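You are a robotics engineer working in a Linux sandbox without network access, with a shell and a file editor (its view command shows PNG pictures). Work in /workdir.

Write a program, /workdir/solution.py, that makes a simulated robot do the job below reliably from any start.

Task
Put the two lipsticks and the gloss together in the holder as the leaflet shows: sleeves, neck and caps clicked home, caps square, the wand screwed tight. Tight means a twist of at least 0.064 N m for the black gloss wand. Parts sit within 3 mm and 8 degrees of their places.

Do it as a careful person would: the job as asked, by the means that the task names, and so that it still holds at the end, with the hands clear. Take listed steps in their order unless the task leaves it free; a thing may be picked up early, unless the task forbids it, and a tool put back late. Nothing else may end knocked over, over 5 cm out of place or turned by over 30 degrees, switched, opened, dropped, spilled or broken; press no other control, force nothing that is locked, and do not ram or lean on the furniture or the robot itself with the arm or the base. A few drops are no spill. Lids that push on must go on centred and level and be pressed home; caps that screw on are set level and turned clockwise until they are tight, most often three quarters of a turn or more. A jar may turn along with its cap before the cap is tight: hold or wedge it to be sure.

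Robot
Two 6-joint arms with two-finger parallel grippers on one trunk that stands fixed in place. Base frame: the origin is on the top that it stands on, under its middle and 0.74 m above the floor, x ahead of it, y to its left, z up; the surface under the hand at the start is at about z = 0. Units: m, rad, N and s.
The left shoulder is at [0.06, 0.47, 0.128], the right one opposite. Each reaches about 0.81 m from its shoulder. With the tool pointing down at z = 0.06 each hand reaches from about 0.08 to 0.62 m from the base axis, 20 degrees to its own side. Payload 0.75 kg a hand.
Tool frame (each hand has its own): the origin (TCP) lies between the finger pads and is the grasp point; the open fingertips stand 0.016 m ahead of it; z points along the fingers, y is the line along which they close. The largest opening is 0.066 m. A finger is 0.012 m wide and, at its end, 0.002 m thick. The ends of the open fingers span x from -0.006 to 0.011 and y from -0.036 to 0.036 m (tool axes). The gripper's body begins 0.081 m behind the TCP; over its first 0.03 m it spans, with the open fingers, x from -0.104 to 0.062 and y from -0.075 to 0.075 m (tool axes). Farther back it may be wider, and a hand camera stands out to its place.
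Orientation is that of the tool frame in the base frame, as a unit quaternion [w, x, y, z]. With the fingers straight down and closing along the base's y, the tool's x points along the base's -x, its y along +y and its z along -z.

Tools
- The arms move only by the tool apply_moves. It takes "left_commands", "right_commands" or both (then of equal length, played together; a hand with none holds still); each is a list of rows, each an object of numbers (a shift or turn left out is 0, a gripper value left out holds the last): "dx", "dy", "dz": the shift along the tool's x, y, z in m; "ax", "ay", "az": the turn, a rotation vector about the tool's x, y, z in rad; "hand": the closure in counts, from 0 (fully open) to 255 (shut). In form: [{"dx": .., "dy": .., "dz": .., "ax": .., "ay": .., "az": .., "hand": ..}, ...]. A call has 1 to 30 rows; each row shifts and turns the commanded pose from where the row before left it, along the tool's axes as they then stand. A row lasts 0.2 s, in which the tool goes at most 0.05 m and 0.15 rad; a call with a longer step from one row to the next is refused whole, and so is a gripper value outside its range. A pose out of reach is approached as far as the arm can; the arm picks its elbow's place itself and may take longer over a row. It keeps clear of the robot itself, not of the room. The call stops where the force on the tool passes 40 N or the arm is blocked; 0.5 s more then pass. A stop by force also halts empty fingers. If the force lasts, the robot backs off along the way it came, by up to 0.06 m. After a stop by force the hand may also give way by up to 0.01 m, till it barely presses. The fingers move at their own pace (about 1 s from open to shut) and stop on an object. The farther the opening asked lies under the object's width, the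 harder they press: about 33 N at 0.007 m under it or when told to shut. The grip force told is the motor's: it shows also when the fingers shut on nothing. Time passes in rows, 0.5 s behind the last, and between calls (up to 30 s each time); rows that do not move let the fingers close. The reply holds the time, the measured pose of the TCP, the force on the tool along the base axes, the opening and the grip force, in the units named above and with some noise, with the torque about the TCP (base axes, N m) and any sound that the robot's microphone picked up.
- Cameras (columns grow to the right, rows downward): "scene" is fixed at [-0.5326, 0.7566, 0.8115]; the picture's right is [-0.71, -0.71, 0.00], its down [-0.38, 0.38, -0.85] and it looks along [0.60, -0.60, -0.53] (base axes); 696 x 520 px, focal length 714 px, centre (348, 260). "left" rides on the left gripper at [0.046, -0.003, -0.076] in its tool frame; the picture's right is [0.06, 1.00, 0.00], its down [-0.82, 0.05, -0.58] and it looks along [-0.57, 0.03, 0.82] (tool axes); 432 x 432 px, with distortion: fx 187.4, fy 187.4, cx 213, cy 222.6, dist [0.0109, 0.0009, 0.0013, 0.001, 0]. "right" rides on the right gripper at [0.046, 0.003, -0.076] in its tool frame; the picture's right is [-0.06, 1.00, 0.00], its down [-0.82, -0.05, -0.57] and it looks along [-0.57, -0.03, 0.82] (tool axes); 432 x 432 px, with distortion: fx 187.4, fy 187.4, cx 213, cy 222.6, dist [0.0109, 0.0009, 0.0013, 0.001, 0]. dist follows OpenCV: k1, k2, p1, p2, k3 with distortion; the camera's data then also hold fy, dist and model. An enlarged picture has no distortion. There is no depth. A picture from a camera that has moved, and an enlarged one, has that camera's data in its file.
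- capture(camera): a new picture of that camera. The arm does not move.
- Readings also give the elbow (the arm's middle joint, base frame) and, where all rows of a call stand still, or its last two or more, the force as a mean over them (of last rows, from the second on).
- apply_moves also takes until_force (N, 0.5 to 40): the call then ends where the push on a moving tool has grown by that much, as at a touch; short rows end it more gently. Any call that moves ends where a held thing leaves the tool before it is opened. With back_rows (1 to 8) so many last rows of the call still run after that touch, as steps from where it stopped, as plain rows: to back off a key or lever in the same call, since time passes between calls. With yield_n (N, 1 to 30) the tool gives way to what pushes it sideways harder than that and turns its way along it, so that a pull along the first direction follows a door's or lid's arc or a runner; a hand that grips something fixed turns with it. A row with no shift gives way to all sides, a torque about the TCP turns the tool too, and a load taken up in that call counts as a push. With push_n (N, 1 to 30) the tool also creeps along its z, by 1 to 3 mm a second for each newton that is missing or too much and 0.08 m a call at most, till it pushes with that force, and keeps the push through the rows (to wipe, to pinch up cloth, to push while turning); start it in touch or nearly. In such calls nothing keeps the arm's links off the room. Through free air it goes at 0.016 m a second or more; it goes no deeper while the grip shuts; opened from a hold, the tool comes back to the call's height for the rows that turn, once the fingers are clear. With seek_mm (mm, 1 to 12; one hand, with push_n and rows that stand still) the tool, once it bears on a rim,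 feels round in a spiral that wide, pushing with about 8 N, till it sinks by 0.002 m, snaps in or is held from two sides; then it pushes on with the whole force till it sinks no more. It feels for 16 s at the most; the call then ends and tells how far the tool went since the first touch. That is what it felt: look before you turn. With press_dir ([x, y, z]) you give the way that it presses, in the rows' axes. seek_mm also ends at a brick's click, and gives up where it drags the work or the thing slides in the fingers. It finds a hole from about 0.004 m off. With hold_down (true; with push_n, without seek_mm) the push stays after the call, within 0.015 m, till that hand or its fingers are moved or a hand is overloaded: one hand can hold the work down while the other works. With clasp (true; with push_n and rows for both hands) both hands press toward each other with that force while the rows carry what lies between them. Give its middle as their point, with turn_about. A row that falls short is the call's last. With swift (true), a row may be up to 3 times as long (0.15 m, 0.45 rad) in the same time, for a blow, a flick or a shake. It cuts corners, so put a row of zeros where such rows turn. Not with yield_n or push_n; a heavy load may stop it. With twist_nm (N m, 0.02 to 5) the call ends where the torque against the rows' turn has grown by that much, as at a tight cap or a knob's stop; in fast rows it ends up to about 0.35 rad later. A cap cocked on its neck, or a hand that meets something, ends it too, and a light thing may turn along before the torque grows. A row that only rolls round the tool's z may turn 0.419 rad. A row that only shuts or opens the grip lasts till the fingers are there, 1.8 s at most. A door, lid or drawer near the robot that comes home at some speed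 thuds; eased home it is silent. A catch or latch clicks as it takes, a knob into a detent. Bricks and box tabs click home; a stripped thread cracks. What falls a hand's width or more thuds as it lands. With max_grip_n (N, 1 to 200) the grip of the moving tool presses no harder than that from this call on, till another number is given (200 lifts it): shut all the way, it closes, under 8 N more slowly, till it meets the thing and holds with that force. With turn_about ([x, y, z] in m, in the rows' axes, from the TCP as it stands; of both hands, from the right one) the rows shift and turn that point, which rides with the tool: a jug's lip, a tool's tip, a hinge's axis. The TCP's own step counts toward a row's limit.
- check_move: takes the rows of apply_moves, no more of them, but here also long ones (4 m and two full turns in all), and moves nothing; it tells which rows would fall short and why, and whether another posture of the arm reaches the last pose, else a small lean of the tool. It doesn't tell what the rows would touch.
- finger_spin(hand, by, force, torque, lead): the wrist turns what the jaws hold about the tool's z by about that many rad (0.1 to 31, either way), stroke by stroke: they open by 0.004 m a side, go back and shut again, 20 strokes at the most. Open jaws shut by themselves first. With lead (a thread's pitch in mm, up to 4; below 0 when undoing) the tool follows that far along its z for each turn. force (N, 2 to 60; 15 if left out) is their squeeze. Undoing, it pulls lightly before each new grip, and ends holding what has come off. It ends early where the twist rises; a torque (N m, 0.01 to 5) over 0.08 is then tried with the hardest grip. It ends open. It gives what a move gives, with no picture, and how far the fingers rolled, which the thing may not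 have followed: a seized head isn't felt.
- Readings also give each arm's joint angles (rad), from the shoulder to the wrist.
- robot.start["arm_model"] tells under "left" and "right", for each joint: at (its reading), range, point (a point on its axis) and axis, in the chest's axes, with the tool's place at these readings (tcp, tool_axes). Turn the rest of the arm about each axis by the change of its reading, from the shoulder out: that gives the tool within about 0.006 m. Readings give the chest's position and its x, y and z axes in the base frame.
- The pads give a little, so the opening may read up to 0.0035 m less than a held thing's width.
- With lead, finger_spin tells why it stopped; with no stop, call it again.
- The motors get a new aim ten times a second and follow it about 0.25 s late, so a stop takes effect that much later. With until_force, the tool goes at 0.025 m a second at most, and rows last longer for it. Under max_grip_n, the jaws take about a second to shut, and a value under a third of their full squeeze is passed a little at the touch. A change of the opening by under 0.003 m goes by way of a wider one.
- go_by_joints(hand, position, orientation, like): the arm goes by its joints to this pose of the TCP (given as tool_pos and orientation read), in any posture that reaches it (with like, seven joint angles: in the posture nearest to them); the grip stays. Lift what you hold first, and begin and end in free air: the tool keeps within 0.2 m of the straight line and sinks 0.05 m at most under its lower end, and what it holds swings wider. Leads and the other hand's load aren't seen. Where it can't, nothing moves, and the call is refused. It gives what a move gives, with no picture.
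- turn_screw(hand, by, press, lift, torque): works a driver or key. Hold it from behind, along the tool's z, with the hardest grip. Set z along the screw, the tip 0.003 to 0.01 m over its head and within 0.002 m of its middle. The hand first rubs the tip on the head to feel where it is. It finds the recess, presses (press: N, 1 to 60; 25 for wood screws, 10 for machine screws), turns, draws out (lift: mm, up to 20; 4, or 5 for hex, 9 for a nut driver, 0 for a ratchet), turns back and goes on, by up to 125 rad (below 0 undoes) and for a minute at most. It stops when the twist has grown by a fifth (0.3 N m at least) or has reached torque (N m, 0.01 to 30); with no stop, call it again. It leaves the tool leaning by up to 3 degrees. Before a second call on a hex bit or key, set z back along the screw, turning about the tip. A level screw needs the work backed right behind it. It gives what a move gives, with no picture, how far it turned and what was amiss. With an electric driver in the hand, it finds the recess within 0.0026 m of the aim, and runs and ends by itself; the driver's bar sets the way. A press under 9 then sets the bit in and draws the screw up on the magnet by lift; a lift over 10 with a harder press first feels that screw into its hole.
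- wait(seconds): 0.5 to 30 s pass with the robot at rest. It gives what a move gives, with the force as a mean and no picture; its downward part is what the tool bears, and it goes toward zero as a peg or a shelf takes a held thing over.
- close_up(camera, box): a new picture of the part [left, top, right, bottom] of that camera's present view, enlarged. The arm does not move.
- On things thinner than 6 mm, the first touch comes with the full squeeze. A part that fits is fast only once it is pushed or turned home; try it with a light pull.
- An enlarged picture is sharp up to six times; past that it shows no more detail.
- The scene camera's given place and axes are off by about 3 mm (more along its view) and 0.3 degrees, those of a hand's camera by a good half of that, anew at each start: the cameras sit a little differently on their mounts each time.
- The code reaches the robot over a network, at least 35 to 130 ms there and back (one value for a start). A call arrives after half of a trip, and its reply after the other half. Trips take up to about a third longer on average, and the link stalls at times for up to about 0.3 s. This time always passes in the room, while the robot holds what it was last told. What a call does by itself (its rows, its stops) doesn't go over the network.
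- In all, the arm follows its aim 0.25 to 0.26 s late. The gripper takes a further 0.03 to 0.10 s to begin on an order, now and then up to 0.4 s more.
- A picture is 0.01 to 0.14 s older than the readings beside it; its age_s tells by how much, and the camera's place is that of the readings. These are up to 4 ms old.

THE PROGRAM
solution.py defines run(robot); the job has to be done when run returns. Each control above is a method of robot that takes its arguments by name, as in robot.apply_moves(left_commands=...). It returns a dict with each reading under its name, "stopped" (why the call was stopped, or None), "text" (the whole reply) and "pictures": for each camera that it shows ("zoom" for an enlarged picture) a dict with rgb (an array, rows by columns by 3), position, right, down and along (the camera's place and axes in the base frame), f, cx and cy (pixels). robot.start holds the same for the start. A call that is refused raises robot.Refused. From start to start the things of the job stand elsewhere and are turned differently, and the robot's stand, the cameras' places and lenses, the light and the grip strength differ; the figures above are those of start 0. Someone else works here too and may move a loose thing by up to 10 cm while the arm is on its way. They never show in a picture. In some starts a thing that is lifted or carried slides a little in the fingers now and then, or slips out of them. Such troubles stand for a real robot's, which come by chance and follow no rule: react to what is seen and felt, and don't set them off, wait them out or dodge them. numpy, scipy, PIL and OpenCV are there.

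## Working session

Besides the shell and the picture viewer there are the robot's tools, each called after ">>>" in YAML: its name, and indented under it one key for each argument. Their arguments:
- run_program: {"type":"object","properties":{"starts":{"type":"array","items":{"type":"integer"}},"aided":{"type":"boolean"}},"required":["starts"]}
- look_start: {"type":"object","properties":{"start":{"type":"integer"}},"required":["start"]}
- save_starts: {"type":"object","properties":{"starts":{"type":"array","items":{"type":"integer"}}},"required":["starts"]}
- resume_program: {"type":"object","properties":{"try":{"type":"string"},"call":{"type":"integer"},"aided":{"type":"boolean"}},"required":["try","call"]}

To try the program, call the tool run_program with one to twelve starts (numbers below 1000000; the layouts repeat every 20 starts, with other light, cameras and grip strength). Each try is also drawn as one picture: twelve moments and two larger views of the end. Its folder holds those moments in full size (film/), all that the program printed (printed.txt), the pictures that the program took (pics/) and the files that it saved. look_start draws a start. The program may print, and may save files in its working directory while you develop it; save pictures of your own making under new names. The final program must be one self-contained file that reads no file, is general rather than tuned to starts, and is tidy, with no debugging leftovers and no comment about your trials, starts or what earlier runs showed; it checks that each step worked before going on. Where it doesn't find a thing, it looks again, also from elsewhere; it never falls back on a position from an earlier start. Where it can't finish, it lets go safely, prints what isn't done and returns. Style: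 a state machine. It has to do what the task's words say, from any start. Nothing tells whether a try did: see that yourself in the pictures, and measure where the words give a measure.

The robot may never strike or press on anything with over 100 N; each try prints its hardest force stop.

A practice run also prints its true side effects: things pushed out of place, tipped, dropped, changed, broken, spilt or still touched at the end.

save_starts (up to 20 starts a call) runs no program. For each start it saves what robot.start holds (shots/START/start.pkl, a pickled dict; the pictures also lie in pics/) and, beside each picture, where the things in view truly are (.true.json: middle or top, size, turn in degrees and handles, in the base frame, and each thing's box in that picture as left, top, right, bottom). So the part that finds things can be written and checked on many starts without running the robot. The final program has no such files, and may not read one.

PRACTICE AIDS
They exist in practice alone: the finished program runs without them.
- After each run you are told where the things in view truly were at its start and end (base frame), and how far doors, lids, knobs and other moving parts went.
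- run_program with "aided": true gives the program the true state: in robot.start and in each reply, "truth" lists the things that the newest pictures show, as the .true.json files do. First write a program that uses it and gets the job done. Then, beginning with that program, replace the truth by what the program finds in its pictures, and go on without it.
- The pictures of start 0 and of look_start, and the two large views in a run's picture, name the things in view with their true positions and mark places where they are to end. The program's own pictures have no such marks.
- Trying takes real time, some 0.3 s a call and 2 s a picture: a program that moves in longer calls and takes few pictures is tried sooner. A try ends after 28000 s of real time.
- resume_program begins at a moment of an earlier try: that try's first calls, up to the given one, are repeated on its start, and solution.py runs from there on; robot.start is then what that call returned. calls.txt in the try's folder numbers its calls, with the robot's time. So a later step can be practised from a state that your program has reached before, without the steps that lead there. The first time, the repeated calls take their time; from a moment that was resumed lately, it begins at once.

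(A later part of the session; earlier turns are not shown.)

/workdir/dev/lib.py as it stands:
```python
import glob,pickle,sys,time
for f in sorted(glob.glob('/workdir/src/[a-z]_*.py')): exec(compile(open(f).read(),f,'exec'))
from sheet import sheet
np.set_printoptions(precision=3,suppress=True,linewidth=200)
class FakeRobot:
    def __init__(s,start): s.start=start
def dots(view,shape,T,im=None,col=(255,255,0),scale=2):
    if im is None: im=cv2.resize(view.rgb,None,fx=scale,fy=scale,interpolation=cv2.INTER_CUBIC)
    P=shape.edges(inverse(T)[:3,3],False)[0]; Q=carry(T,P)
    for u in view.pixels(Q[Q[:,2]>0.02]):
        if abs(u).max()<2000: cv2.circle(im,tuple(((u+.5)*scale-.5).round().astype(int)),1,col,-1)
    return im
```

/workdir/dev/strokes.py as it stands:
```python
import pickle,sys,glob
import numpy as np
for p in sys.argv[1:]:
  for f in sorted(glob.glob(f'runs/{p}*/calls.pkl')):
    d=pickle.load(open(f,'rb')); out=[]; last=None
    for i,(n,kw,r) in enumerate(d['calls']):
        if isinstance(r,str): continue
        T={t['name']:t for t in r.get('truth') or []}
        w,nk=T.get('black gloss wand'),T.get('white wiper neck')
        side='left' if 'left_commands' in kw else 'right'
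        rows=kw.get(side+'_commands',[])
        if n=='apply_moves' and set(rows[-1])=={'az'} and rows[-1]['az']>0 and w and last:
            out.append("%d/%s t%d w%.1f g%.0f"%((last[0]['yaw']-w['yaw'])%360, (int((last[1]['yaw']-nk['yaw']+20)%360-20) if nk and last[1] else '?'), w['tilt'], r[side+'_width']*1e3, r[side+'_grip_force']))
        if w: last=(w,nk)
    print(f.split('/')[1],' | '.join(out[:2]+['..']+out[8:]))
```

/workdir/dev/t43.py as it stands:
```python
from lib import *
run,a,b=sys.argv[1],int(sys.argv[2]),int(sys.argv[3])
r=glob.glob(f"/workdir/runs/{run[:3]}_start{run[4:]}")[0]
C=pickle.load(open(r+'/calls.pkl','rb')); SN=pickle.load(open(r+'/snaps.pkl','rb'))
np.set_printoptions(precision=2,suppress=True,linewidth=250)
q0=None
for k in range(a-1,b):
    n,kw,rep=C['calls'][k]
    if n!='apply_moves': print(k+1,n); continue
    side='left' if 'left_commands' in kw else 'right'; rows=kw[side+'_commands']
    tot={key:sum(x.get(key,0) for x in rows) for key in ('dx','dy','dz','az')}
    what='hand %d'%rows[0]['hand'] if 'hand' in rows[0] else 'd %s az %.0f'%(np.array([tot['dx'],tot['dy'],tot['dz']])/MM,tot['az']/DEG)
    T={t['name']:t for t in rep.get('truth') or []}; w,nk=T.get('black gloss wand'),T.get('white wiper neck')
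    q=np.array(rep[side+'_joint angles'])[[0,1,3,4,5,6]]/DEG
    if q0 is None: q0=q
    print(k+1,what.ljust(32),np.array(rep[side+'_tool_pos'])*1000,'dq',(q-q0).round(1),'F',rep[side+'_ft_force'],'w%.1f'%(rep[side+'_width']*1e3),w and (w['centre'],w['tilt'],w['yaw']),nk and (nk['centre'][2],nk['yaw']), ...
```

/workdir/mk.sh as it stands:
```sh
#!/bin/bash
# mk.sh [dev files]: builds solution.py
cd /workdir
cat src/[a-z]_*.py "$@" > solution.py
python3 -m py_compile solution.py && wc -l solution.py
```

```bash
cd /workdir; cat src/c_vision.py src/d_calibration.py; ls runs | tail -30
```

```text
# ---------------------------------------------------------------------------- pictures

HUES = {  # lines through log(red / green), log(green / blue), once the board's green is at BOARD_HUE
    "ground": [(-0.2, 0.1), (0.12, 0.24), (0.19, 0.37)],
    "plain": [(0.0, 0.02), (0.04, 0.08)],
    "petal": [(0.22, 0.03), (0.42, 0.0), (0.62, -0.1)],
    "garnet": [(0.72, 0.02), (0.9, -0.13), (1.8, -0.45)],
    "coral": [(0.42, 0.32), (0.62, 0.5), (0.95, 1.0)],
    "gold": [(0.0, 0.55), (0.3, 0.65), (0.42, 1.4)],
}
BOARD_HUE = np.array(HUES["ground"][0])
HUE_ORIGIN, HUE_STEP = -0.6, 0.02


def hue_tables():
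    """For each named colour, how likely it is over a grid of hues."""
    grid = HUE_ORIGIN + HUE_STEP * np.stack(np.meshgrid(np.arange(120), np.arange(120)), -1)
    nearness = {}
    for name, line in HUES.items():
        points = np.vstack([np.linspace(a, b, 25) for a, b in itertools.pairwise(line)])
        gap = np.linalg.norm(grid[:, :, None] - points, axis=3).min(2)
        nearness[name] = (0.04 ** 2 + gap ** 2) ** -2
    return {name: (value / sum(nearness.values())).astype(np.float32) for name, value in nearness.items()}


HUE_TABLES = hue_tables()


class View:
    """A picture without distortion, with the pose of its camera."""

    def __init__(self, picture):
        self.focal = picture["f"]
        self.centre = np.array([picture["cx"], picture["cy"]]) - 0.5
        self.rgb = picture["rgb"]
        if picture.get("dist") is not None:
            lens = np.array([[self.focal, 0, self.centre[0]], [0, picture["fy"], self.centre[1]], [0, 0, 1]])
            ideal = np.diag([self.focal, self.focal, 1.0])
            ideal[:2, 2] = self.centre
            self.rgb = cv2.undistort(self.rgb, lens, np.asarray(picture["dist"]), None, ideal)
        u, _, vt = np.linalg.svd(np.stack([picture["right"], picture["down"], picture["along"]], 1))
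        self.pose = pose(picture["position"], u @ vt)
        self.size = np.array(self.rgb.shape[1::-1])
        self.image = cv2.GaussianBlur(self.rgb.astype(np.float32) / 128, (0, 0), 0.6)
        self.hidden = np.zeros(self.rgb.shape[:2], np.uint8)
        self.cast = np.zeros(2)
        self.tints = {}

    def tint(self, colour):
        """How likely each pixel has a named colour."""
        if colour == "black" and colour not in self.tints:
            self.tints[colour] = self.tint("plain") * np.clip(3 - 4 * self.image.mean(2), 0, 1)
        if colour not in self.tints:
            self.tints[colour] = sample(HUE_TABLES[colour], (hues_of(self.image) - self.cast - HUE_ORIGIN) / HUE_STEP)
        return self.tints[colour]

    @cached_property
    def grain(self):
        return grain_of(self.image)

    def from_frame(self, T):
        """The same view, with its pose told in the frame that has the pose T."""
        view = copy.copy(self)
        view.pose = inverse(T) @ self.pose
        return view

    def reduced(self, point, pixel):
        """The same view, with pixels of at least that size at a point."""
        scale = min(1, np.linalg.norm(self.pose[:3, 3] - point) / self.focal / pixel)
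        view = copy.copy(self)
        view.image, view.hidden = (cv2.resize(layer, None, fx=scale, fy=scale, interpolation=cv2.INTER_AREA)
                                   for layer in (self.image, self.hidden))
        view.focal, view.centre, view.size = self.focal * scale, (self.centre + 0.5) * scale - 0.5, self.size * scale
        view.grain, view.tints = grain_of(view.image), {}
        return view

    def pixels(self, points):
        """Where points in the camera's frame show."""
        scale = self.focal / np.maximum(points[..., 2], 1e-3)
        return np.stack([self.centre[k] + scale * points[..., k] for k in (0, 1)], -1)

    def project(self, points):
        return self.pixels(carry(inverse(self.pose), points))

    def ray(self, pixel):
        return self.pose[:3, :3] @ np.append((pixel - self.centre) / self.focal, 1)

    def on_level(self, pixel, height):
        ray = self.ray(pixel)
        return self.pose[:3, 3] + ray * (height - self.pose[2, 3]) / min(ray[2], -1e-3)

    def shows(self, pixels, border=2):
        wide, high = ((pixels[..., k] >= border) & (pixels[..., k] < self.size[k] - 1 - border) for k in (0, 1))
        return wide & high & (sample(self.hidden, pixels, cv2.INTER_NEAREST) == 0)

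    def cover(self, mask, corners):
        """Marks the pixels of a convex body."""
        seen = carry(inverse(self.pose), corners)
        seen = seen[seen[:, 2] > 0.02]
        if len(seen) > 2:
            cv2.fillConvexPoly(mask, cv2.convexHull(np.clip(self.pixels(seen), -8000, 8000).astype(np.int32)), 1)

    def hide(self, bodies, margin):
        """Marks the pixels of convex bodies as hidden, and widens all that is hidden by so many pixels."""
        for corners in bodies:
            self.cover(self.hidden, corners)
        self.hidden = cv2.dilate(self.hidden, cv2.getStructuringElement(cv2.MORPH_ELLIPSE, (2 * margin + 1,) * 2))

    def hide_fingers(self, camera_in_tool, opening, margin, bodies=()):
        """Marks the pixels of the hand's own fingers, and of other bodies, as hidden."""
        self.hidden[:] = 0
        to_camera = inverse(camera_in_tool)
        finger = np.vstack([finger_section(back, opening) for back in (0, 30, 52, 66)])
        root = np.array([[x, opening / 2 / MM + y, z] for x, z in ((33, -42), (33, -60), (-25, -70))
                         for y in (6, 60)]) * MM
        for points, mirror in itertools.product((finger, root), (1, -1)):
            seen = carry(to_camera, points * (1, mirror, 1))
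            corners = np.clip(self.pixels(seen), -8000, 8000).astype(np.int32)
            cv2.fillConvexPoly(self.hidden, cv2.convexHull(corners), 1)
        self.hide(bodies, int(margin * self.focal / 0.1 + 1.5))


def hues_of(image):
    return -np.diff(np.log(image + 0.04), axis=-1)


def grain_of(image, blur=1.4):
    """The edges' strength, up to 1, as a vector at twice the angle of their normal."""
    image = np.sqrt(cv2.GaussianBlur(image, (0, 0), 0.5) + 0.03)
    x, y = cv2.Sobel(image, -1, 1, 0) / 8, cv2.Sobel(image, -1, 0, 1) / 8
    xx, yy, xy = dot(x, x), dot(y, y), dot(x, y)
    strength = xx + yy + 0.012 ** 2
    return cv2.GaussianBlur(np.dstack([(xx - yy) / strength, 2 * xy / strength]), (0, 0), blur)


def sample(image, pixels, method=cv2.INTER_LINEAR):
    """The image's values at an array of pixels."""
    flat = np.asarray(pixels, np.float32).reshape(-1, 2)
    grid = np.resize(flat, (len(flat) // 1024 + 1, 1024, 2)) if len(flat) else np.zeros((1, 1, 2), np.float32)
    values = cv2.remap(image, grid, None, method, borderMode=cv2.BORDER_REPLICATE)
    return values.reshape(-1, *image.shape[2:])[:len(flat)].reshape(np.shape(pixels)[:-1] + image.shape[2:])


class Match:
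    """The edges of a shape, each tied to the best edge in the picture within reach pixels."""

    def __init__(self, view, shape, T, reach, masked=True):
        self.view = view
        points, tangents, contrast = shape.edges(inverse(T)[:3, 3], reach > 8)
        seen = carry(T, points)
        pixels = view.pixels(seen)
        inside = (seen[:, 2] > 0.03) & ((pixels > 3) & (pixels < view.size - 4)).all(1)
        if masked:
            inside &= view.shows(pixels)
        points, tangents, pixels = points[inside], tangents[inside], pixels[inside]
        along = unit(view.pixels(carry(T, points + MM * tangents)) - pixels)
        normals = np.stack([-along[:, 1], along[:, 0]], 1)
        steps = np.arange(-reach - 1, reach + 1.1, 0.5)
        line = pixels[:, None] + steps[:, None] * normals[:, None]
        profile = sum(sample(view.image, line + k * along[:, None], cv2.INTER_CUBIC) for k in (-1, 0, 1)) / 3
        change = profile[:, :-4] - profile[:, 4:]
        strength = np.linalg.norm(change, axis=2) if contrast is None else (change * contrast[inside, None]).sum(2)
        peaks = (strength[:, 1:-1] >= strength[:, :-2]) & (strength[:, 1:-1] > strength[:, 2:])
        if masked:
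            peaks &= view.shows(line[:, 3:-3])
        merit = peaks * strength[:, 1:-1] * np.exp(-0.5 * (steps[3:-3] / (0.8 * reach)) ** 2)
        best = merit.argmax(1) + 1
        before, peak, after = (strength[np.arange(len(best)), best + k] for k in (-1, 0, 1))
        offset = steps[best + 2] + 0.25 * (before - after) / np.minimum(before - 2 * peak + after, -1e-6)
        found = (merit.max(1) > 0.02) & (peak > 0.04)
        self.expected = len(points)
        self.points, self.normals = points[found], normals[found]
        self.targets = (pixels + offset[:, None] * normals)[found]

    def misses(self, T):
        return ((self.targets - self.view.pixels(carry(T, self.points))) * self.normals).sum(1)

    def agreement(self, T):
        """The share of the expected edges that lie where the pose puts them."""
        return (np.abs(self.misses(T)) < 1.2).sum() / max(self.expected, 20)


def adjust(match, place, x, prior, reaches, noise=1.0):
    """Fits the numbers x so that the poses place(x) put the matched edges where they show.

    match(poses, reach) ties the edges to the picture; prior is the mean and information of x.
    Returns x, its information and each match's agreement.
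    """
    mean, known = prior
    for reach in reaches:
        matches = match(place(x), reach)

        def misses(y):
            return np.concatenate([m.misses(T) for m, T in zip(matches, place(y))])

        miss = misses(x)
        slopes = np.stack([miss - misses(x + 1e-5 * e) for e in np.eye(len(x))], 1) / 1e-5
        step = np.zeros(len(x))
        for scale in (0.6, 0.35, 0.25, 0.25):
            weights = (1 + ((miss - slopes @ step) / (scale * reach)) ** 2) ** -2 / (noise * reach / 3) ** 2
            information = known + slopes.T @ (slopes * weights[:, None])
            step = np.linalg.solve(information, slopes.T @ (weights * miss) + known @ (mean - x))
        x = x + step
    return x, information, [m.agreement(T) for m, T in zip(matches, place(x))]


def about_zero(*doubts):
    """A prior for adjust: numbers near zero, each with its doubt."""
    return np.zeros(len(doubts)), np.diag(np.array(doubts) ** -2.0)


def greenness(view):
    """1 on the board's green, -1 on other colours and 0 where it is too dark or hidden to tell."""
    red, green, blue = np.moveaxis(np.log(view.image + 0.05), 2, 0)
    lit = (view.image.max(2) > 0.42) & (view.hidden == 0)
    return (np.clip((green - red - 0.07) / 0.04, -1, 1) * lit).astype(np.float32)


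def find_board(views):
    """The x, y and yaw at which the board best covers the green in the views."""
    cell = 4 * MM
    grid = np.stack(np.meshgrid(np.arange(-0.1, 0.75, cell), np.arange(-0.6, 0.6, cell), [BOARD_TOP],
                                indexing="ij"), -1)[:, :, 0]
    evidence = np.zeros(grid.shape[:2], np.float32)
    for view in views:
        pixels = view.project(grid)
        evidence += sample(greenness(view), pixels) * view.shows(pixels)
    span = np.arange(-75, 76) * cell
    local = np.stack(np.meshgrid(span[30:-30], span, [0], indexing="ij"), -1)[:, :, 0]
    best = (-np.inf,)
    for yaw in np.arange(-20, 21, 2) * DEG:
        turned = np.abs(local @ about_z(yaw))[..., :2]
        on_board = (turned < BOARD_SLAB[1][:2]).all(-1) & (turned > HOLDER_BLOCK[1][:2]).any(-1)
        scores = cv2.matchTemplate(evidence, on_board.astype(np.float32), cv2.TM_CCORR)
        _, score, _, (column, row) = cv2.minMaxLoc(scores)
        best = max(best, (score, *grid[row + 45, column + 75, :2], yaw))
    return np.array(best[1:])


# ---------------------------------------------------------------------------- calibration

ARM_DOUBT = np.r_[np.array([1.2, 0.6, 0.8, 2.2, 1.5, 2.2]) * DEG,  # joint offsets
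                  np.array([0.08, 0.3, 0.8, 0.8]) * DEG,  # bending per N m, shoulder to wrist
                  [1.6 * MM] * 3, [0.2 * DEG] * 3]  # the camera's seat
VIEW_DOUBT = np.r_[[0.35 * MM] * 3, [0.07 * DEG] * 3]
USUAL_LOAD = np.array([6.0, 3.6, 0, 0])
BOARD_SAMPLES = np.array(list(itertools.product(np.linspace(-0.11, 0.11, 8), np.linspace(-0.26, 0.26, 18), [BOARD_TOP])))


class Calibration:
    """A running estimate of the board's and the holder's places and of both arms' errors."""

    BOARD, HOLDER = np.arange(3), np.arange(3, 6)
    ARMS = {"left": np.arange(6, 22), "right": np.arange(22, 38)}

    def __init__(self):
        self.x = np.zeros(38)
        self.covariance = np.diag(np.r_[np.ones(6), ARM_DOUBT, ARM_DOUBT] ** 2)
        self.greens = {name: [] for name in self.ARMS}

    @property
    def board(self):
        return flat_pose(*self.x[self.BOARD])

    @property
    def holder(self):
        return flat_pose(*self.x[self.HOLDER])

    def errors(self, arm):
        return self.x[self.ARMS[arm.name]]

    def place_board(self, place):
        """Starts anew from a rough place of the board, with the holder on it."""
        self.x[self.BOARD] = place
        self.x[self.HOLDER] = *carry(self.board, HOLDER_ON_BOARD)[:2], place[2]
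        self.covariance[:6] = self.covariance[:, :6] = 0
        self.loosen(10 * MM)

    def loosen(self, shift):
        """Allows for a move of the board by about that much."""
        doubt = np.diag([shift, shift, shift / 0.25]) ** 2
        self.covariance[:6, :6] += np.kron([[1, 1], [1, 1.001]], doubt)

    @staticmethod
    def true_tool(arm, q, errors):
        bending = np.r_[0, errors[6:10] * (arm.linkage.weight(q)[1:5] - USUAL_LOAD), 0]
        return arm.linkage.tool(q + errors[:6] + bending)

    def update(self, arm, view, q, bodies):
        """Learns from a picture taken at the joint readings q and sets the view's pose.

        Returns how well the board's and the holder's edges agree with the picture.
        """
        used = np.r_[self.BOARD, self.HOLDER, self.ARMS[arm.name]]
        mean = np.r_[self.x[used], np.zeros(6)]
        doubt = self.covariance[np.ix_(used, used)]
        known = np.diag(np.r_[np.zeros(len(used)), VIEW_DOUBT ** -2])
        known[:-6, :-6] = np.linalg.inv(doubt)
        shapes = (BOARD, HOLDER, finger_drawing(arm.opening))

        def camera(x):
            return nudged(self.true_tool(arm, q, x[6:22]) @ nudged(arm.mount, x[16:22]), x[22:])

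        def place(x):
            seen = inverse(camera(x))
            return seen @ flat_pose(*x[:3]), seen @ flat_pose(*x[3:6]), inverse(nudged(arm.mount, x[16:22]))

        def match(poses, reach):
            return [Match(view, BOARD, poses[0], reach), Match(view, HOLDER, poses[1], reach),
                    Match(view, shapes[2], poses[2], min(reach, 8), masked=False)]

        def middle(x):
            return view.pixels(carry(place(x)[1], HOLDER_TOP * UP))

        slopes = np.stack([middle(mean + 1e-5 * e) - middle(mean) for e in np.eye(len(mean))], 1) / 1e-5
        spread = np.sqrt(np.trace(slopes @ np.linalg.solve(known, slopes.T)))
        reaches = [r for r in (30, 24, 18, 14, 10) if r < 3 * spread] + [7, 5, 4, 3, 3]
        view.pose = camera(mean)
        view.hide_fingers(nudged(arm.mount, mean[16:22]), arm.opening, 2.5 * MM, bodies)
        x, information, agreement = adjust(match, place, mean, (mean, known), reaches)
        view.pose = camera(x)
        gain = self.covariance[:, used] @ known[:-6, :-6]
        self.x = self.x + gain @ (x - mean)[:-6]
        self.covariance -= gain @ (doubt - np.linalg.inv(information)[:-6, :-6]) @ gain.T
        view.hide_fingers(nudged(arm.mount, x[16:22]), arm.opening, 0.5 * MM)
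        self.balance(view, self.greens[arm.name])
        return agreement

    def balance(self, view, greens):
        """Sets a view's colour cast from the board's green in that camera's pictures so far."""
        pixels = view.project(carry(self.board, BOARD_SAMPLES))
        pixels = pixels[view.shows(pixels) & (sample(greenness(view), pixels) > 0)]
        greens.extend(hues_of(sample(view.image, pixels)))
        if greens:
            view.cast = np.median(greens, 0) - BOARD_HUE
038_start316
039_start301
040_start312
041_start312
042_start403
042_start404
042_start405
042_start414
042_start415
042_start418
043_start419
043_start421
043_start426
043_start427
043_start432
043_start435
044_start426
044_start436
044_start440
044_start442
044_start448
044_start449
045_start450
045_start451
045_start453
045_start455
045_start457
045_start463
046_start457
047_start457
```

```bash
cd /workdir; tail -70 runs/045_start457/trace.txt | cut -c1-200; cd dev; python3 t43.py 045/457 428 450 | cut -c1-250
```

```text
        settle 1 [ 1.  -0.2 -1. ] [-0.1 -0.1 -0. ]
        settle 1 [ 0.2 -1.  -0. ] [-0.  -0.2  0.1]
        settle 1 [-0.2  0.2  0.1] [0.1 0.1 0.1]
         level 61.5 [ 0.3 -0.5 59.6] [4.8, 8.1, 3.8]
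         level 57.0 [ 0.4 -0.1 58.9] [3.9, 8.0, 3.7]
         level 52.5 [ 0.7  0.4 53.3] [4.2, 8.1, 3.5]
         level 48.0 [ 0.4  0.1 47. ] [3.0, 5.1, 4.0]
         level 43.5 [ 0.3  1.2 42.6] [-3.3, -4.6, -0.3]
         level 39.0 [ 0.7 -0.1 38.5] [4.7, 8.2, 4.1]
         level 34.5 [ 0.5  0.3 34.2] [7.9, 13.8, 3.1]
         level 30.0 [ 0.1  0.  30.5] [4.7, 9.6, 3.0]
[414 t496] feed gloss wand
         level 28.0 [ 0.1  0.2 28. ] [2.5, 4.3, 4.4]
         level 23.5 [ 0.6  0.1 23.9] [1.7, 1.2, 5.4]
         level 19.0 [ 0.9  0.3 19.1] [0.6, 1.0, 5.7]
         level 14.5 [ 0.3  0.9 15. ] [0.5, 1.0, 4.5]
         level 10.0 [0.2 0.1 9.6] [6.3, 10.6, 2.3]
         level 5.5 [ 0.2 -0.1  6.1] [1.2, 1.4, 5.6]
         level 1.0 [0.3 0.2 0.2] [1.6, 1.7, 5.1]
[422 t503] check gloss wand
        move 5 [0.7 1.  0.7] [-0.1  0.   0.2]
     refind True score 0.59 shift [0.2 0.4 0.5] [291.1 -65.8  82.5] tilt 0 | true tilt 0 err [0.7 0.4 0.5] agree [  0  91 100] [64 79  0]
     thread wand [-0.2 -0.   0. ] t0 y66.0 neck [-0.2 -0.   0. ] t0 y-91.0 diff 157
[428 t506] screw gloss wand
        travel 0 [ 1.1  3.5 -3.4] [  0.2  -0.4 -79.6]
        travel 15 [-1.8 -1.3 -0.9] [-0.1  0.3 -0.4]
        settle 1 [-0.  -0.5  0.3] [-0.1 -0.1  0.1]
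        move 7 [1.1 1.9 1.1] [ 0.4 -0.3  0.2]
        settle 1 [-1.  -1.4 -0.9] [-0.4  0.2 -0. ]
        settle 1 [0.4 0.9 0.8] [ 0.2 -0.1 -0. ]
        settle 1 [-0.3 -0.3 -1.7] [ 0.1 -0.  -0. ]
       stroke 1 {} True [-0.  -0.1 -0.5]
       stroke 2 {} True [0.4 0.8 1.1]
   #450 apply_moves stopped: None heard: pop
       stroke 3 {} True [1.1 1.6 2.4]
        settle 1 [-0.8 -0.6 -1.6] [-0.6  0.3  0. ]
        settle 1 [0.5 2.  1.1] [ 0.5 -0.3  0.1]
        settle 1 [0.7 1.8 1.4] [ 0.5 -0.1  0.1]
       stroke 4 {} True [1.4 2.8 3.2]
        settle 1 [0.6 0.4 0.9] [ 0.3 -0.1  0.1]
       stroke 5 {} True [0.8 0.3 1.4]
       stroke 6 {} True [1.1 0.6 2. ]
        settle 1 [0.6 0.6 1.7] [ 0.3 -0.3 -0. ]
       stroke 7 {} True [0.6 1.  2.5]
        settle 1 [-0.5 -0.5 -0.1] [0.  0.1 0.1]
       stroke 8 {} True [ 0.4 -0.3  0.9]
       stroke 9 {} True [ 0.6 -0.3  2. ]
       stroke 10 {} True [ 0.5 -0.3  2.4]
       stroke 11 {} True [ 0.8 -0.7  3.7]
        settle 1 [-0.1  0.6  1.1] [ 0.1  0.  -0.3]
       stroke 12 {} True [0.8 0.9 2. ]
        settle 1 [ 0.8 -0.2 -0.2] [-0.2 -0.1  0.2]
       stroke 13 {'twist_nm': 0.066} True [ 0.8 -0.4  1.4]
       stroke 14 {} True [ 1.4 -0.5  2.5]
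        move 5 [-0.7  0.3 -1.2] [ 0.1  0.2 -0.1]
     thread wand [-0.2 -0.   0. ] t0 y-178.0 neck [-0.2 -0.   1. ] t0 y-150.0 diff 332
[516 t621] finish gloss wand
        travel 15 [-1.  -1.   1.2] [-0.3  0.1 -0.1]
END garnet case [-0.2 -0.  -0. ] 0 -90.0
END petal case [-0.2 -0.  -0. ] 0 90.0
END gloss tube [-0.2 -0.  -0. ] 0 0.0
END gold sleeve [-0.2 -0.   0. ] 0 -40.0
END silver sleeve [-0.2 -0.   0. ] 0 69.0
END garnet bullet [-0.2 -0.   0. ] 0 -151.0
END petal bullet [ 0.8 -0.   0. ] 0 140.0
END garnet cap [-0.2 -0.   0.5] 0 90.0
END petal cap [-0.2 -0.   0.5] 0 180.0
END wiper neck [-0.2 -0.   1. ] 0 -150.0
END gloss wand [-0.2 -0.   0. ] 0 -178.0
calls 518 cpu 104.681999066
428 close_up
429 hand 89                          [299.7 -67.5 161.8] dq [0. 0. 0. 0. 0. 0.] F [1.3, 1.9, -4.5] w43.4 ([0.29, -0.068, 0.082], 0, 66.0) (0.087, -91.0) 
430 d [7.2  1.94 0.85] az -80        [293.1 -69.9 161.8] dq [  0.3  -0.7   1.    0.5   0.4 -79. ] F [7.1, 13.7, 1.4] w43.4 ([0.29, -0.068, 0.082], 0, 66.0) (0.087, -91.0) 
431 close_up
432 close_up
433 d [-4.89 -4.35 13.55] az -0      [294.8 -68.8 163.3] dq [  0.3  -0.6   0.6   0.2   0.4 -79.3] F [-5.8, -10.9, -3.6] w43.4 ([0.29, -0.068, 0.082], 0, 66.0) (0.087, -91.0) 
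434 d [-1.    3.46 40.08] az -0      [295.7 -66.3 128. ] dq [  0.3   0.5   5.7   0.2  -6.3 -79.5] F [0.9, 3.1, 4.3] w43.4 ([0.29, -0.068, 0.082], 0, 66.0) (0.087, -91.0) 
435 d [  2.66   0.41 -10.2 ] az 0    [293.8 -69.5 126. ] dq [  0.3   0.5   6.1   0.3  -5.8 -79.4] F [4.8, 8.9, 1.0] w43.4 ([0.29, -0.068, 0.082], 0, 66.0) (0.087, -91.0) 
436 d [-4.53 -2.7  -3.77] az -0      [295.1 -67.3 127.7] dq [  0.3   0.5   5.7   0.4  -6.  -79.4] F [-2.9, -4.8, -2.5] w43.4 ([0.29, -0.068, 0.082], 0, 66.0) (0.087, -91.0) 
437 d [3.74 2.36 2.65] az -0         [294.5 -68.5 125.2] dq [  0.3   0.5   6.3   0.4  -6.4 -79.4] F [5.7, 10.8, 1.7] w43.4 ([0.29, -0.068, 0.082], 0, 66.0) (0.087, -91.0) 
438 d [-1.57 -0.48  0.67] az 0       [294.4 -68.7 125. ] dq [  0.3   0.4   6.4   0.4  -6.4 -79.4] F [0.5, 4.2, -0.4] w43.4 ([0.29, -0.068, 0.082], 0, 66.0) (0.087, -91.0) 
439 hand 255                         [294.6 -68.6 125.3] dq [  0.3   0.4   6.3   0.4  -6.4 -79.4] F [-0.1, -2.1, -0.1] w17.7 ([0.29, -0.068, 0.082], 0, 66.0) (0.087, -91.0) 
440 d [0. 0. 0.] az 69               [294.8 -68.8 125.7] dq [  0.3   0.4   6.2   0.3  -6.3 -11.3] F [-1.4, -4.9, 0.5] w17.7 ([0.289, -0.067, 0.083], 0, -2.0) (0.088, -93.0) 
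441 hand 89                          [294.8 -68.7 125.9] dq [  0.3   0.4   6.2   0.3  -6.3 -10.8] F [-0.7, -2.6, -2.9] w43.0 ([0.29, -0.068, 0.082], 0, -1.0) (0.087, -92.0) 
442 d [0. 0. 0.] az -69              [294.7 -68.3 126.3] dq [  0.3   0.4   6.1   0.4  -6.3 -79. ] F [-1.1, -1.8, -2.1] w43.0 ([0.29, -0.068, 0.082], 0, -1.0) (0.087, -92.0) 
443 d [-0.15 -0.25 -1.11] az 0       [295.3 -67.4 127.3] dq [  0.3   0.4   5.9   0.4  -6.3 -79.2] F [-3.6, -6.9, -5.4] w43.0 ([0.29, -0.068, 0.082], 0, -1.0) (0.087, -92.0) 
444 hand 255                         [295.4 -67.3 127.6] dq [  0.3   0.4   5.9   0.4  -6.3 -79.3] F [0.2, 1.9, 0.5] w18.0 ([0.29, -0.068, 0.082], 0, -1.0) (0.087, -92.0) 
445 d [0. 0. 0.] az 69               [296.5 -68.4 127.5] dq [  0.1   0.4   5.9   0.3  -6.2 -11. ] F [3.1, 4.9, 1.3] w17.8 ([0.29, -0.067, 0.082], 0, -69.0) (0.088, -92.0) 
446 hand 89                          [296.1 -68.1 127.6] dq [  0.2   0.4   5.9   0.3  -6.2 -10.3] F [1.0, 1.1, -0.1] w42.9 ([0.29, -0.068, 0.081], 0, -69.0) (0.087, -92.0) 
447 d [0. 0. 0.] az -69              [295.1 -67.4 127.9] dq [  0.3   0.4   5.9   0.5  -6.2 -78.7] F [2.1, 4.6, 2.3] w42.9 ([0.29, -0.068, 0.081], 0, -69.0) (0.087, -92.0) 
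448 d [-0.84 -0.45 -1.62] az 0       [295.1 -67.3 128. ] dq [  0.3   0.4   5.9   0.5  -6.2 -79. ] F [-3.4, -5.0, -3.3] w42.9 ([0.29, -0.068, 0.081], 0, -69.0) (0.087, -92.0) 
449 hand 255                         [294.9 -67.  128.5] dq [  0.3   0.3   5.8   0.5  -6.2 -79. ] F [-2.5, -5.2, -0.4] w17.6 ([0.29, -0.068, 0.082], 0, -69.0) (0.087, -92.0) 
450 d [0. 0. 0.] az 69               [296.3 -67.3 129. ] dq [  0.2   0.3   5.7   0.4  -6.2 -10.9] F [0.8, 0.2, 1.6] w17.6 ([0.289, -0.066, 0.082], 0, -137.0) (0.088, -110.0) pop
```

```bash
cd /workdir; grep -E "^  V|repress" runs/047_start457/trace.txt | cut -c1-200; python3 dev/strokes.py 042 043 044 045
```

```text
  V 15 0 off [ 0.6 -0.5  0.7] -> [ 0.9 -0.3  1.1] w17.8 wand [289. -67.  84.] t 0 turned 68.0 neck z 89.0 turned 68.0 
     repress 6 ['pop'] [-2.  -1.9 -3.5]
  V 15 0 off [-0.  -0.6 -0.2] -> [ 0.7 -0.7  2.1] w18.2 wand [291. -67.  84.] t 0 turned 68.0 neck z 89.0 turned 69.0 
     repress 6 ['pop'] [-2.3 -1.4 -2.2]
  V 15 0 off [2.  0.1 0.1] -> [ 2.4 -0.1  0.5] w17.6 wand [291. -66.  83.] t 1 turned 68.0 neck z 88.0 turned 68.0 
     repress 6 ['pop'] [ 0.2 -0.2 -0.6]
  V 15 0 off [ 0.6  1.4 -0.9] -> [ 1.7  1.2 -0.4] w17.7 wand [290. -66.  83.] t 1 turned 68.0 neck z 88.0 turned 69.0 
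     repress 6 ['pop'] [-0.6  0.3 -1.8]
  V 15 0 off [-2.7 -0.2 -0.3] -> [-1.4 -0.4  0.1] w17.7 wand [288. -68.  83.] t 2 turned 68.0 neck z 88.0 turned 68.0 
     repress 6 ['pop'] [-2.6 -0.9 -1.2]
  V 15 0 off [ 1.2 -2.8 -0.1] -> [ 1.6 -2.9  0.3] w17.8 wand [292. -68.  83.] t 1 turned 68.0 neck z 88.0 turned 68.0 
     repress 6 ['pop'] [-1.7 -3.  -1.6]
  V 15 0 off [ 2.4  2.7 -0.3] -> [3.7 2.8 0.8] w17.8 wand [290. -64.  83.] t 2 turned 68.0 neck z 88.0 turned 68.0 
     repress 6 ['pop'] [ 1.8  1.2 -2.1]
  V 15 0 off [-1.6  2.3 -0.9] -> [-0.4  1.8 -0.3] w17.8 wand [287. -66.  83.] t 1 turned 68.0 neck z 88.0 turned 69.0 
     repress 6 ['pop'] [-2.   0.2 -3. ]
  V 15 0 off [ 2.4 -2.3  3.1] -> [ 2.5 -2.1  3.1] w17.9 wand [294. -67.  83.] t 2 turned 68.0 neck z 88.0 turned 57.0 
     repress 6 ['pop'] [-1.3 -2.5  1.2]
  V 15 6 off [1.  1.7 0.3] -> [1.2 1.  0.3] w17.9 wand [289. -66.  82.] t 0 turned 69.0 neck z 87.0 turned 19.0 POP
     repress 6 ['pop'] [-1.2 -0.3 -2.1]
  V 15 6 off [ 2.1  0.8 -0.7] -> [ 1.5  0.1 -1.4] w17.7 wand [290. -66.  82.] t 1 turned 68.0 neck z 87.0 turned 56.0 
     repress 6 ['pop'] [-1.3 -1.6 -4.7]
  V 15 6 off [-0.   1.3  0. ] -> [1.  0.7 0.3] w17.7 wand [289. -66.  82.] t 0 turned 69.0 neck z 87.0 turned 59.0 
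     repress 6 ['pop'] [-3.7  0.  -3.7]
  V 15 6 off [-2.1 -0.1  0.6] -> [-1.5 -0.3  0.6] w18.0 wand [288. -67.  82.] t 1 turned 69.0 neck z 87.0 turned 51.0 
     repress 6 ['pop'] [-4.5 -1.  -1. ]
  V 15 6 off [ 0.4 -2.2 -0.7] -> [ 0.1 -2.2 -0.1] w17.7 wand [291. -68.  82.] t 0 turned 68.0 neck z 87.0 turned 69.0 
     repress 6 ['pop'] [-3.6 -2.8 -3.1]
  V 15 6 off [1.6 2.  1.8] -> [2.6 1.1 2. ] w17.8 wand [289. -66.  82.] t 1 turned 68.0 neck z 87.0 turned 49.0 
     repress 6 ['pop'] [-1.9 -0.4 -3.4]
  V 15 6 off [-2.5  2.6  2.1] -> [-0.3  2.4  2. ] w17.9 wand [286. -66.  82.] t 1 turned 68.0 neck z 87.0 turned 22.0 
     repress 6 ['pop'] [-5.  -0.3 -3.9]
  V 15 6 off [ 2.6 -1.8 -0.4] -> [ 1.9 -2.   0.2] w17.8 wand [292. -67.  82.] t 2 turned 68.0 neck z 87.0 turned 68.0 
     repress 6 ['pop'] [-1.5 -2.4 -3.1]
     repress 6 ['pop'] [-3.1 -0.4 -0.2]
     repress 6 ['pop'] [-3.  -0.5 -4. ]
     repress 6 ['pop'] [-2.6 -0.2 -0.8]
     repress 6 ['pop'] [-2.7  0.1 -2.7]
     repress 6 ['pop'] [-3.1 -0.4 -2.7]
     repress 6 ['pop'] [-3.7  0.4 -0.4]
     repress 6 ['pop'] [-2.5  0.   0.3]
     repress 6 ['pop'] [-2.1 -0.6 -2.8]
  V 5 0 off [-1.1 -1.3 -1.5] -> [-1.2 -1.3 -0.3] w17.8 wand [290. -68.  83.] t 0 turned 68.0 neck z 88.0 turned 68.0 
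     repress 6 ['pop'] [-3.5 -2.1 -2.4]
  V 5 0 off [ 2.7  0.9 -0.2] -> [3.3 1.8 2.1] w17.9 wand [290. -64.  84.] t 2 turned 69.0 neck z 89.0 turned 68.0 
     repress 6 ['pop'] [ 0.5  0.2 -1.7]
  V 5 0 off [-0.   1.2  0.2] -> [0.8 1.4 1.3] w18.8 wand [289. -66.  82.] t 1 turned 67.0 neck z 88.0 turned 67.0 
     repress 6 ['pop'] [-0.5  0.2 -1.6]
  V 5 0 off [-2.2 -0.8  0.6] -> [-1.3 -0.8  1.1] w18.1 wand [289. -68.  82.] t 1 turned 69.0 neck z 87.0 turned 68.0 
     repress 6 ['pop'] [-3.3 -1.1  0.1]
  V 5 0 off [ 0.3 -1.8 -0.5] -> [-0.  -1.4  1. ] w18.1 wand [291. -67.  83.] t 0 turned 68.0 neck z 88.0 turned 68.0 
     repress 6 ['pop'] [-2.7 -1.6 -1.5]
  V 5 0 off [1.9 2.4 0.2] -> [2.2 2.  0.7] w18.6 wand [290. -66.  83.] t 0 turned 67.0 neck z 88.0 turned 67.0 
     repress 6 ['pop'] [-0.1  1.2 -1.3]
  V 5 0 off [-2.2  1.6  0. ] -> [-1.4  1.2 -0.4] w18.5 wand [287. -66.  82.] t 1 turned 68.0 neck z 88.0 turned 68.0 
     repress 6 ['pop'] [-3.7 -0.  -2.6]
  V 5 0 off [ 2.5 -2.3  0.5] -> [ 2.2 -2.3  1. ] w17.9 wand [293. -67.  82.] t 2 turned 69.0 neck z 88.0 turned 69.0 
     repress 6 ['pop'] [-2.  -2.1 -1.2]
     repress 6 ['pop'] [-3.3 -0.2 -2.8]
     repress 6 ['pop'] [-2.4 -0.5 -1.5]
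     repress 6 ['pop'] [-3.4  0.1 -1.1]
     repress 6 ['pop'] [-2.6 -0.9 -2.4]
     repress 6 ['pop'] [-3.7 -1.1 -3.3]
     repress 6 ['pop'] [-3.6 -0.8 -2. ]
     repress 6 ['pop'] [-3.8 -0.4 -2.6]
     repress 6 ['pop'] [-3.  -0.5 -1. ]
  V 5 6 off [ 0.2 -0.3 -0.6] -> [-0.5 -0.4 -0.4] w17.8 wand [289. -67.  83.] t 0 turned 68.0 neck z 88.0 turned 68.0 
     repress 6 ['pop'] [-3.2 -1.9 -4.6]
  V 5 6 off [ 1.7 -0.1 -0.4] -> [ 0.8 -0.3 -1.1] w18.0 wand [290. -67.  81.] t 0 turned 68.0 neck z 87.0 turned 51.0 
     repress 6 ['pop'] [-2.6 -1.7 -3.9]
  V 5 6 off [0.9 2.2 2. ] -> [1.  2.1 1.9] w18.6 wand [288. -66.  81.] t 0 turned 68.0 neck z 87.0 turned 67.0 
     repress 6 ['pop'] [-2.1  0.2 -1. ]
  V 5 6 off [-2.2 -0.5 -0.5] -> [-2.2 -0.7  0.1] w18.4 wand [288. -67.  82.] t 1 turned 68.0 neck z 87.0 turned 68.0 
     repress 6 ['pop'] [-3.8 -0.4 -1.5]
  V 5 6 off [ 0.7 -1.6  0.4] -> [-0.  -1.7  0.8] w18.0 wand [291. -67.  81.] t 1 turned 68.0 neck z 87.0 turned 68.0 
     repress 6 ['pop'] [-3.4 -1.1 -2. ]
  V 5 6 off [2.5 2.8 0.8] -> [2.1 2.5 0.7] w18.4 wand [288. -65.  83.] t 1 turned 69.0 neck z 89.0 turned 68.0 
     repress 6 ['pop'] [-0.5 -0.2 -3.2]
  V 5 6 off [-1.9  1.3  0.5] -> [-1.1  0.9  0.7] w18.0 wand [287. -67.  81.] t 1 turned 68.0 neck z 87.0 turned 52.0 
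     repress 6 ['pop'] [-5.3 -0.5 -3.6]
  V 5 6 off [ 2.6 -2.2 -0.3] -> [ 1.3 -1.7 -0.3] w18.0 wand [292. -67.  81.] t 2 turned 68.0 neck z 87.0 turned 49.0 
     repress 6 ['pop'] [-3.5 -1.8 -3.4]
     repress 6 ['pop'] [-3.3  0.  -1.8]
     repress 6 ['pop'] [-3.8 -0.5 -0.4]
     repress 6 ['pop'] [-3.9  0.1 -2.7]
042_start403 68/2 t1 w17.7 g16 | 68/1 t0 w17.9 g16 | .. | 68/1 t0 w17.8 g16 | 68/1 t1 w17.6 g14 | 58/18 t1 w17.5 g16 | 33/32 t1 w17.8 g12 | 7/7 t1 w17.3 g16 | 37/36 t1 w17.8 g16
042_start404 68/2 t1 w17.8 g12 | 68/1 t0 w18.0 g12 | .. | 68/0 t0 w17.9 g16 | 68/1 t0 w18.1 g12 | 62/20 t0 w18.2 g13 | 38/38 t0 w17.8 g13 | 10/9 t0 w17.7 g12 | 35/35 t1 w18.0 g13
042_start405 68/3 t0 w17.8 g12 | 68/0 t0 w17.6 g16 | .. | 67/0 t0 w17.7 g16 | 68/1 t0 w17.8 g16 | 63/20 t1 w17.9 g13 | 39/38 t0 w17.4 g14 | 35/36 t0 w17.4 g16 | 40/39 t1 w17.8 g16
042_start414 68/2 t0 w17.8 g12 | 68/0 t0 w18.0 g13 | .. | 68/0 t0 w18.0 g16 | 68/1 t1 w17.8 g16 | 65/21 t0 w17.8 g16 | 36/35 t0 w17.6 g14 | 59/59 t0 w17.7 g16 | 32/31 t1 w17.6 g12 | 35/34 t0 w17.7 g15 | 32/32 t0 w17.7 g15 | 23/23 t0 w17.5 g16 | 33/33 t0 w17.8 g13
042_start415 ..
042_start418 68/2 t1 w17.8 g14 | 69/1 t1 w17.8 g14 | .. | 68/1 t0 w17.9 g14 | 68/1 t1 w17.9 g14 | 64/18 t1 w17.6 g15 | 36/36 t0 w17.6 g13 | 39/39 t0 w17.7 g13 | 35/34 t0 w17.8 g14
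043_start419 68/2 t1 w18.1 g13 | 68/1 t1 w17.6 g13 | .. | 68/1 t1 w17.8 g13 | 68/1 t1 w17.7 g13 | 64/21 t0 w17.8 g13 | 35/35 t0 w17.8 g12 | 12/11 t0 w17.6 g13 | 35/35 t0 w17.9 g12
043_start421 68/2 t0 w17.5 g16 | 68/0 t0 w17.9 g16 | .. | 68/0 t0 w17.5 g16 | 68/0 t0 w17.8 g16 | 64/20 t1 w17.9 g16 | 41/41 t1 w17.6 g15 | 6/7 t0 w17.5 g12 | 40/40 t1 w17.9 g16
043_start426 ..
043_start427 68/2 t0 w18.0 g13 | 68/1 t1 w17.4 g14 | .. | 68/1 t1 w17.5 g13 | 69/1 t1 w17.4 g14 | 61/19 t0 w17.3 g13 | 41/40 t1 w18.1 g14 | 3/5 t0 w17.8 g13 | 41/40 t1 w17.6 g13
043_start432 69/2 t0 w17.9 g14 | 69/1 t0 w17.7 g13 | .. | 69/1 t0 w17.8 g13 | 68/1 t0 w17.6 g13 | 59/19 t0 w17.9 g14 | 37/37 t0 w17.7 g13 | 0/3 t1 w17.7 g13 | 42/39 t0 w17.6 g13
043_start435 69/2 t0 w17.8 g12 | 68/0 t0 w18.0 g15 | .. | 68/1 t0 w18.1 g15 | 69/0 t0 w17.7 g15 | 64/21 t0 w17.5 g15 | 39/39 t0 w17.7 g16 | 1/2 t0 w17.6 g15 | 40/39 t0 w17.9 g16
044_start426 68/2 t1 w18.0 g12 | 69/0 t1 w17.7 g16 | .. | 68/1 t0 w18.1 g12 | 68/1 t0 w17.6 g13 | 63/18 t0 w17.5 g13 | 38/38 t0 w17.7 g15 | 1/1 t0 w17.8 g16 | 41/40 t0 w17.8 g16
044_start436 68/2 t1 w17.7 g16 | 68/1 t1 w18.1 g16 | .. | 68/2 t0 w17.5 g13 | 68/0 t0 w17.9 g13 | 63/19 t1 w17.6 g16 | 43/42 t1 w17.6 g15 | 3/3 t0 w17.3 g16 | 46/45 t1 w17.9 g16
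044_start440 68/2 t0 w17.8 g12 | 69/1 t0 w18.1 g12 | .. | 68/1 t0 w17.7 g16 | 68/1 t0 w17.6 g12 | 64/21 t0 w17.7 g16 | 41/41 t1 w17.5 g15 | 3/3 t0 w17.7 g16 | 40/40 t1 w17.8 g16
044_start442 68/2 t0 w18.1 g13 | 68/1 t0 w17.4 g13 | .. | 69/1 t1 w17.9 g14 | 68/1 t0 w17.8 g14 | 61/17 t0 w17.6 g13 | 32/32 t0 w17.6 g13 | 8/9 t0 w17.5 g13 | 34/34 t0 w17.6 g13
044_start448 68/1 t0 w18.0 g12 | 68/0 t0 w17.7 g13 | .. | 68/1 t1 w17.6 g16 | 68/1 t1 w17.5 g16 | 62/21 t1 w17.4 g13 | 38/38 t2 w17.7 g15 | 10/10 t1 w17.5 g15 | 41/41 t1 w17.5 g15
044_start449 68/2 t0 w17.7 g16 | 69/0 t1 w17.9 g16 | .. | 68/0 t1 w18.0 g12 | 68/1 t0 w17.7 g16 | 65/20 t1 w17.8 g16 | 36/36 t1 w17.6 g16 | 4/5 t0 w17.3 g16 | 40/39 t0 w17.8 g16
045_start450 68/2 t0 w17.8 g13 | 68/0 t1 w17.8 g16 | .. | 68/1 t1 w17.4 g16 | 68/1 t1 w17.7 g16 | 65/19 t1 w17.7 g16 | 41/41 t1 w17.6 g14 | 2/4 t1 w17.5 g16 | 43/41 t1 w18.0 g16
045_start451 69/2 t0 w17.6 g16 | 69/0 t0 w17.9 g13 | .. | 68/0 t0 w18.1 g16 | 69/0 t0 w17.9 g16 | 62/20 t1 w17.8 g14 | 38/38 t1 w17.5 g14 | 3/5 t0 w17.5 g12 | 44/43 t1 w18.0 g16
045_start453 68/2 t0 w17.8 g14 | 68/1 t0 w17.5 g15 | .. | 68/1 t0 w17.7 g15 | 69/1 t1 w17.6 g14 | 63/20 t0 w17.6 g15 | 38/38 t0 w17.6 g14 | 2/4 t1 w17.7 g14 | 40/38 t0 w17.9 g14
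045_start455 68/0 t6 w17.4 g16 | 68/0 t5 w17.6 g16 | .. | 68/1 t1 w17.6 g12 | 68/1 t1 w17.7 g13 | 68/1 t0 w18.2 g12 | 68/0 t1 w17.9 g12 | 55/19 t0 w17.4 g13 | 41/34 t2 w17.6 g13
045_start457 68/2 t0 w17.7 g12 | 68/0 t0 w17.8 g12 | .. | 68/69 t1 w18.1 g12 | 68/68 t1 w18.0 g16 | 69/68 t1 w17.7 g13 | 68/68 t0 w17.7 g16 | 68/68 t1 w17.7 g12 | 68/69 t1 w17.5 g13
045_start463 68/2 t0 w17.6 g14 | 68/1 t1 w18.1 g13 | .. | 69/0 t0 w18.0 g14 | 68/0 t0 w17.9 g14 | 65/21 t0 w18.0 g14 | 38/39 t1 w17.9 g13 | 2/3 t1 w17.4 g14 | 43/42 t0 w18.0 g14
```

```bash
cd /workdir; grep -n "SCREW_BITE\|SCREW_HEIGHT" dev/src_v*/*.py | cut -c1-220; for r in runs/045_start45[0137] runs/045_start463; do echo $r; awk '/insert wiper neck/{f=1} f{print} /check wiper neck/{f=0}' $r/trace.txt | cut -c1-160 | tail -9; done; cat dev/mkthaw.py; grep -n "\] screw" runs/04[45]*/trace.txt
```

```text
dev/src_v4/h_planning.py:15:SCREW_HEIGHT, SCREW_BITE = 90 * MM, 1.5 * MM  # the TCP on the wand, and the wand's axis from it toward the pads' middle
dev/src_v4/h_planning.py:259:    tools = pose(carry(scene.seat(part), SCREW_HEIGHT * UP), tool_axes(HEADINGS)) @ pose((-SCREW_BITE, 0, 0))
runs/045_start450
[413 t569] insert wiper neck
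        move 2 [-0.5  0.8  0.8] [ 0.1 -0.   0. ]
        settle 1 [-0.3  0.4 -0.5] [ 0.1 -0.1  0. ]
         level 6.0 [-0.1  0.3  5.3] [-0.6, 0.4, 3.0]
         level 1.5 [0.  0.8 2.1] [6.3, 11.2, 1.9]
   #418 apply_moves stopped: None heard: snap
         level -3.0 [ 0.4  0.7 -0.3] [-1.4, -0.6, 6.9]
[418 t574] press wiper neck
[418 t574] check wiper neck
runs/045_start451
[332 t448] insert wiper neck
        move 1 [1.  1.5 1.8] [ 0.2 -0.   0.1]
        settle 1 [-0.3 -0.3 -0. ] [ 0.2 -0.2  0.1]
         level 6.0 [-0.6 -0.6  5.7] [2.4, 2.9, 4.5]
         level 1.5 [-0.1  0.   1.2] [2.8, 4.0, 7.4]
   #337 apply_moves stopped: None heard: snap
         level -3.0 [1.  0.9 0.1] [4.3, 5.7, 13.2]
[337 t454] press wiper neck
[337 t454] check wiper neck
runs/045_start453
[369 t473] insert wiper neck
        move 2 [-0.   0.9 -0. ] [-0.1  0.   0.2]
        settle 1 [-0.3  0.6 -0.6] [-0.1  0.  -0.1]
         level 6.0 [-0.   0.   5.4] [1.1, 2.4, 3.8]
         level 1.5 [0.4 0.1 0.5] [0.8, 1.4, 5.0]
   #374 apply_moves stopped: None heard: snap
         level -3.0 [ 0.2  0.  -1. ] [5.7, 11.6, 4.4]
[374 t479] press wiper neck
[374 t479] check wiper neck
runs/045_start457
        settle 1 [ 1.1 -0.1  0. ] [ 0.  -0.3 -0.4]
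        settle 1 [-1.4  0.6 -0.7] [ 0.1  0.4 -0.1]
        settle 1 [ 0.2  0.1 -0.2] [-0.1 -0.   0.2]
         level 6.0 [-0.3 -1.2  5.1] [0.0, 0.0, 4.7]
         level 1.5 [-0.7 -0.8  0.4] [0.8, 1.7, 6.1]
   #367 apply_moves stopped: None heard: snap
         level -3.0 [ 0.3  0.2 -0.8] [0.3, 2.7, 9.6]
[367 t457] press wiper neck
[367 t457] check wiper neck
runs/045_start463
        move 2 [-0.5  0.5 -0.7] [-0.  -0.2 -0.3]
        settle 1 [-0.6 -0.8  1.1] [-0.3 -0.  -0.1]
        settle 1 [ 0.5 -0.4  0.2] [-0.  -0.2 -0.1]
         level 6.0 [-0.6 -0.6 10.7] [-3.8, 5.5, -5.1]
         level 1.5 [-0.1 -1.7  8.3] [6.8, -17.3, 4.4]
   #433 apply_moves stopped: stopped in row 5 (left hand): it sank and bears again, or is held from two sides; the commanded pose is now the measured one heard:
     seek -1 2 s [ 1.8 -1.5  0.3] ["left joints allow a turn about the tool's z of: [3.316, -2.618]", 'the left tool went since the first touch: [0.0017, 0.0001
[433 t674] press wiper neck
[433 t674] check wiper neck
"""mkthaw.py RUN CALL [STATE]: writes dev/blob.py; build with ./mk.sh dev/trace.py dev/blob.py and resume at that call"""
import sys,pickle,zlib,base64,os,numpy as np
run,call=sys.argv[1],int(sys.argv[2])
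D=pickle.load(open(f'/workdir/runs/{run}/calls.pkl','rb'))
st=dict(D['start']); st.pop('truth',None); st['pictures']={k:dict(p,rgb=np.zeros((432,432,3),np.uint8)) for k,p in st['pictures'].items()}
S=[s for s in pickle.load(open(f'/workdir/runs/{run}/snaps.pkl','rb')) if s['call']==call and s['state'] in (sys.argv[3:] or [s['state']])][0]; print(S['state'],S['todo'][0])
S['clutter']=S['clutter'][0],S['clutter'][1].clip(-0.05,0.05).astype(np.float16)
open('/workdir/dev/blob.py','w').write('\nBLOB = %r\n'%base64.b64encode(zlib.compress(pickle.dumps(dict(start=st,snap=S)))).decode())
runs/044_start426/trace.txt:484:[493 t698] screw gloss wand
runs/044_start436/trace.txt:496:[473 t562] screw gloss wand
runs/044_start440/trace.txt:464:[447 t551] screw gloss wand
runs/044_start442/trace.txt:443:[456 t596] screw gloss wand
runs/044_start448/trace.txt:410:[399 t484] screw gloss wand
runs/044_start449/trace.txt:417:[405 t496] screw gloss wand
runs/045_start450/trace.txt:465:[474 t622] screw gloss wand
runs/045_start451/trace.txt:406:[394 t504] screw gloss wand
runs/045_start453/trace.txt:448:[432 t526] screw gloss wand
runs/045_start455/trace.txt:657:[655 t883] screw gloss wand
runs/045_start457/trace.txt:437:[428 t506] screw gloss wand
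runs/045_start463/trace.txt:508:[492 t730] screw gloss wand
```

```bash
cd /workdir; grep -n -B12 -A3 "snap" runs/047_start457/trace.txt | cut -c1-180 | head -60; ls runs/047_start457; cat runs/047_start457/printed.txt | tail
```

```text
28-        settle 1 [ 0.3  0.7 -0.4] [0.1 0.1 0.2]
29-  V 15 0 off [ 2.4  2.7 -0.3] -> [3.7 2.8 0.8] w17.8 wand [290. -64.  83.] t 2 turned 68.0 neck z 88.0 turned 68.0 
30-     repress 6 ['pop'] [ 1.8  1.2 -2.1]
31-        settle 1 [ 0.5  0.4 -1.1] [-0.2 -0.1  0. ]
32-  V 15 0 off [-1.6  2.3 -0.9] -> [-0.4  1.8 -0.3] w17.8 wand [287. -66.  83.] t 1 turned 68.0 neck z 88.0 turned 69.0 
33-     repress 6 ['pop'] [-2.   0.2 -3. ]
34-        settle 1 [ 0.  -0.2  1.8] [-0.   0.1  0. ]
35-  V 15 0 off [ 2.4 -2.3  3.1] -> [ 2.5 -2.1  3.1] w17.9 wand [294. -67.  83.] t 2 turned 68.0 neck z 88.0 turned 57.0 
36-     repress 6 ['pop'] [-1.3 -2.5  1.2]
37-        settle 1 [-0.8 -0.9 -0.6] [-0.2 -0.2  0. ]
38-        settle 1 [ 1.1  1.1 -0.1] [0.2 0.1 0. ]
39-        settle 1 [ 0.6  1.1 -0.2] [0.1 0.1 0.2]
40:   #151 apply_moves stopped: None heard: snap
41-        settle 1 [ 0.7 -0.2 -0.8] [-0.1 -0.2 -0.2]
42-        settle 1 [-0.2 -0.8 -1.8] [-0.2 -0.1 -0.2]
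43-        settle 1 [ 0.1 -0.5 -0.9] [-0.  -0.2 -0.2]
calls.pkl
calls.txt
dumps.pkl
film
film.png
pics
printed.txt
snaps.pkl
solution.py
trace.txt
abort
```

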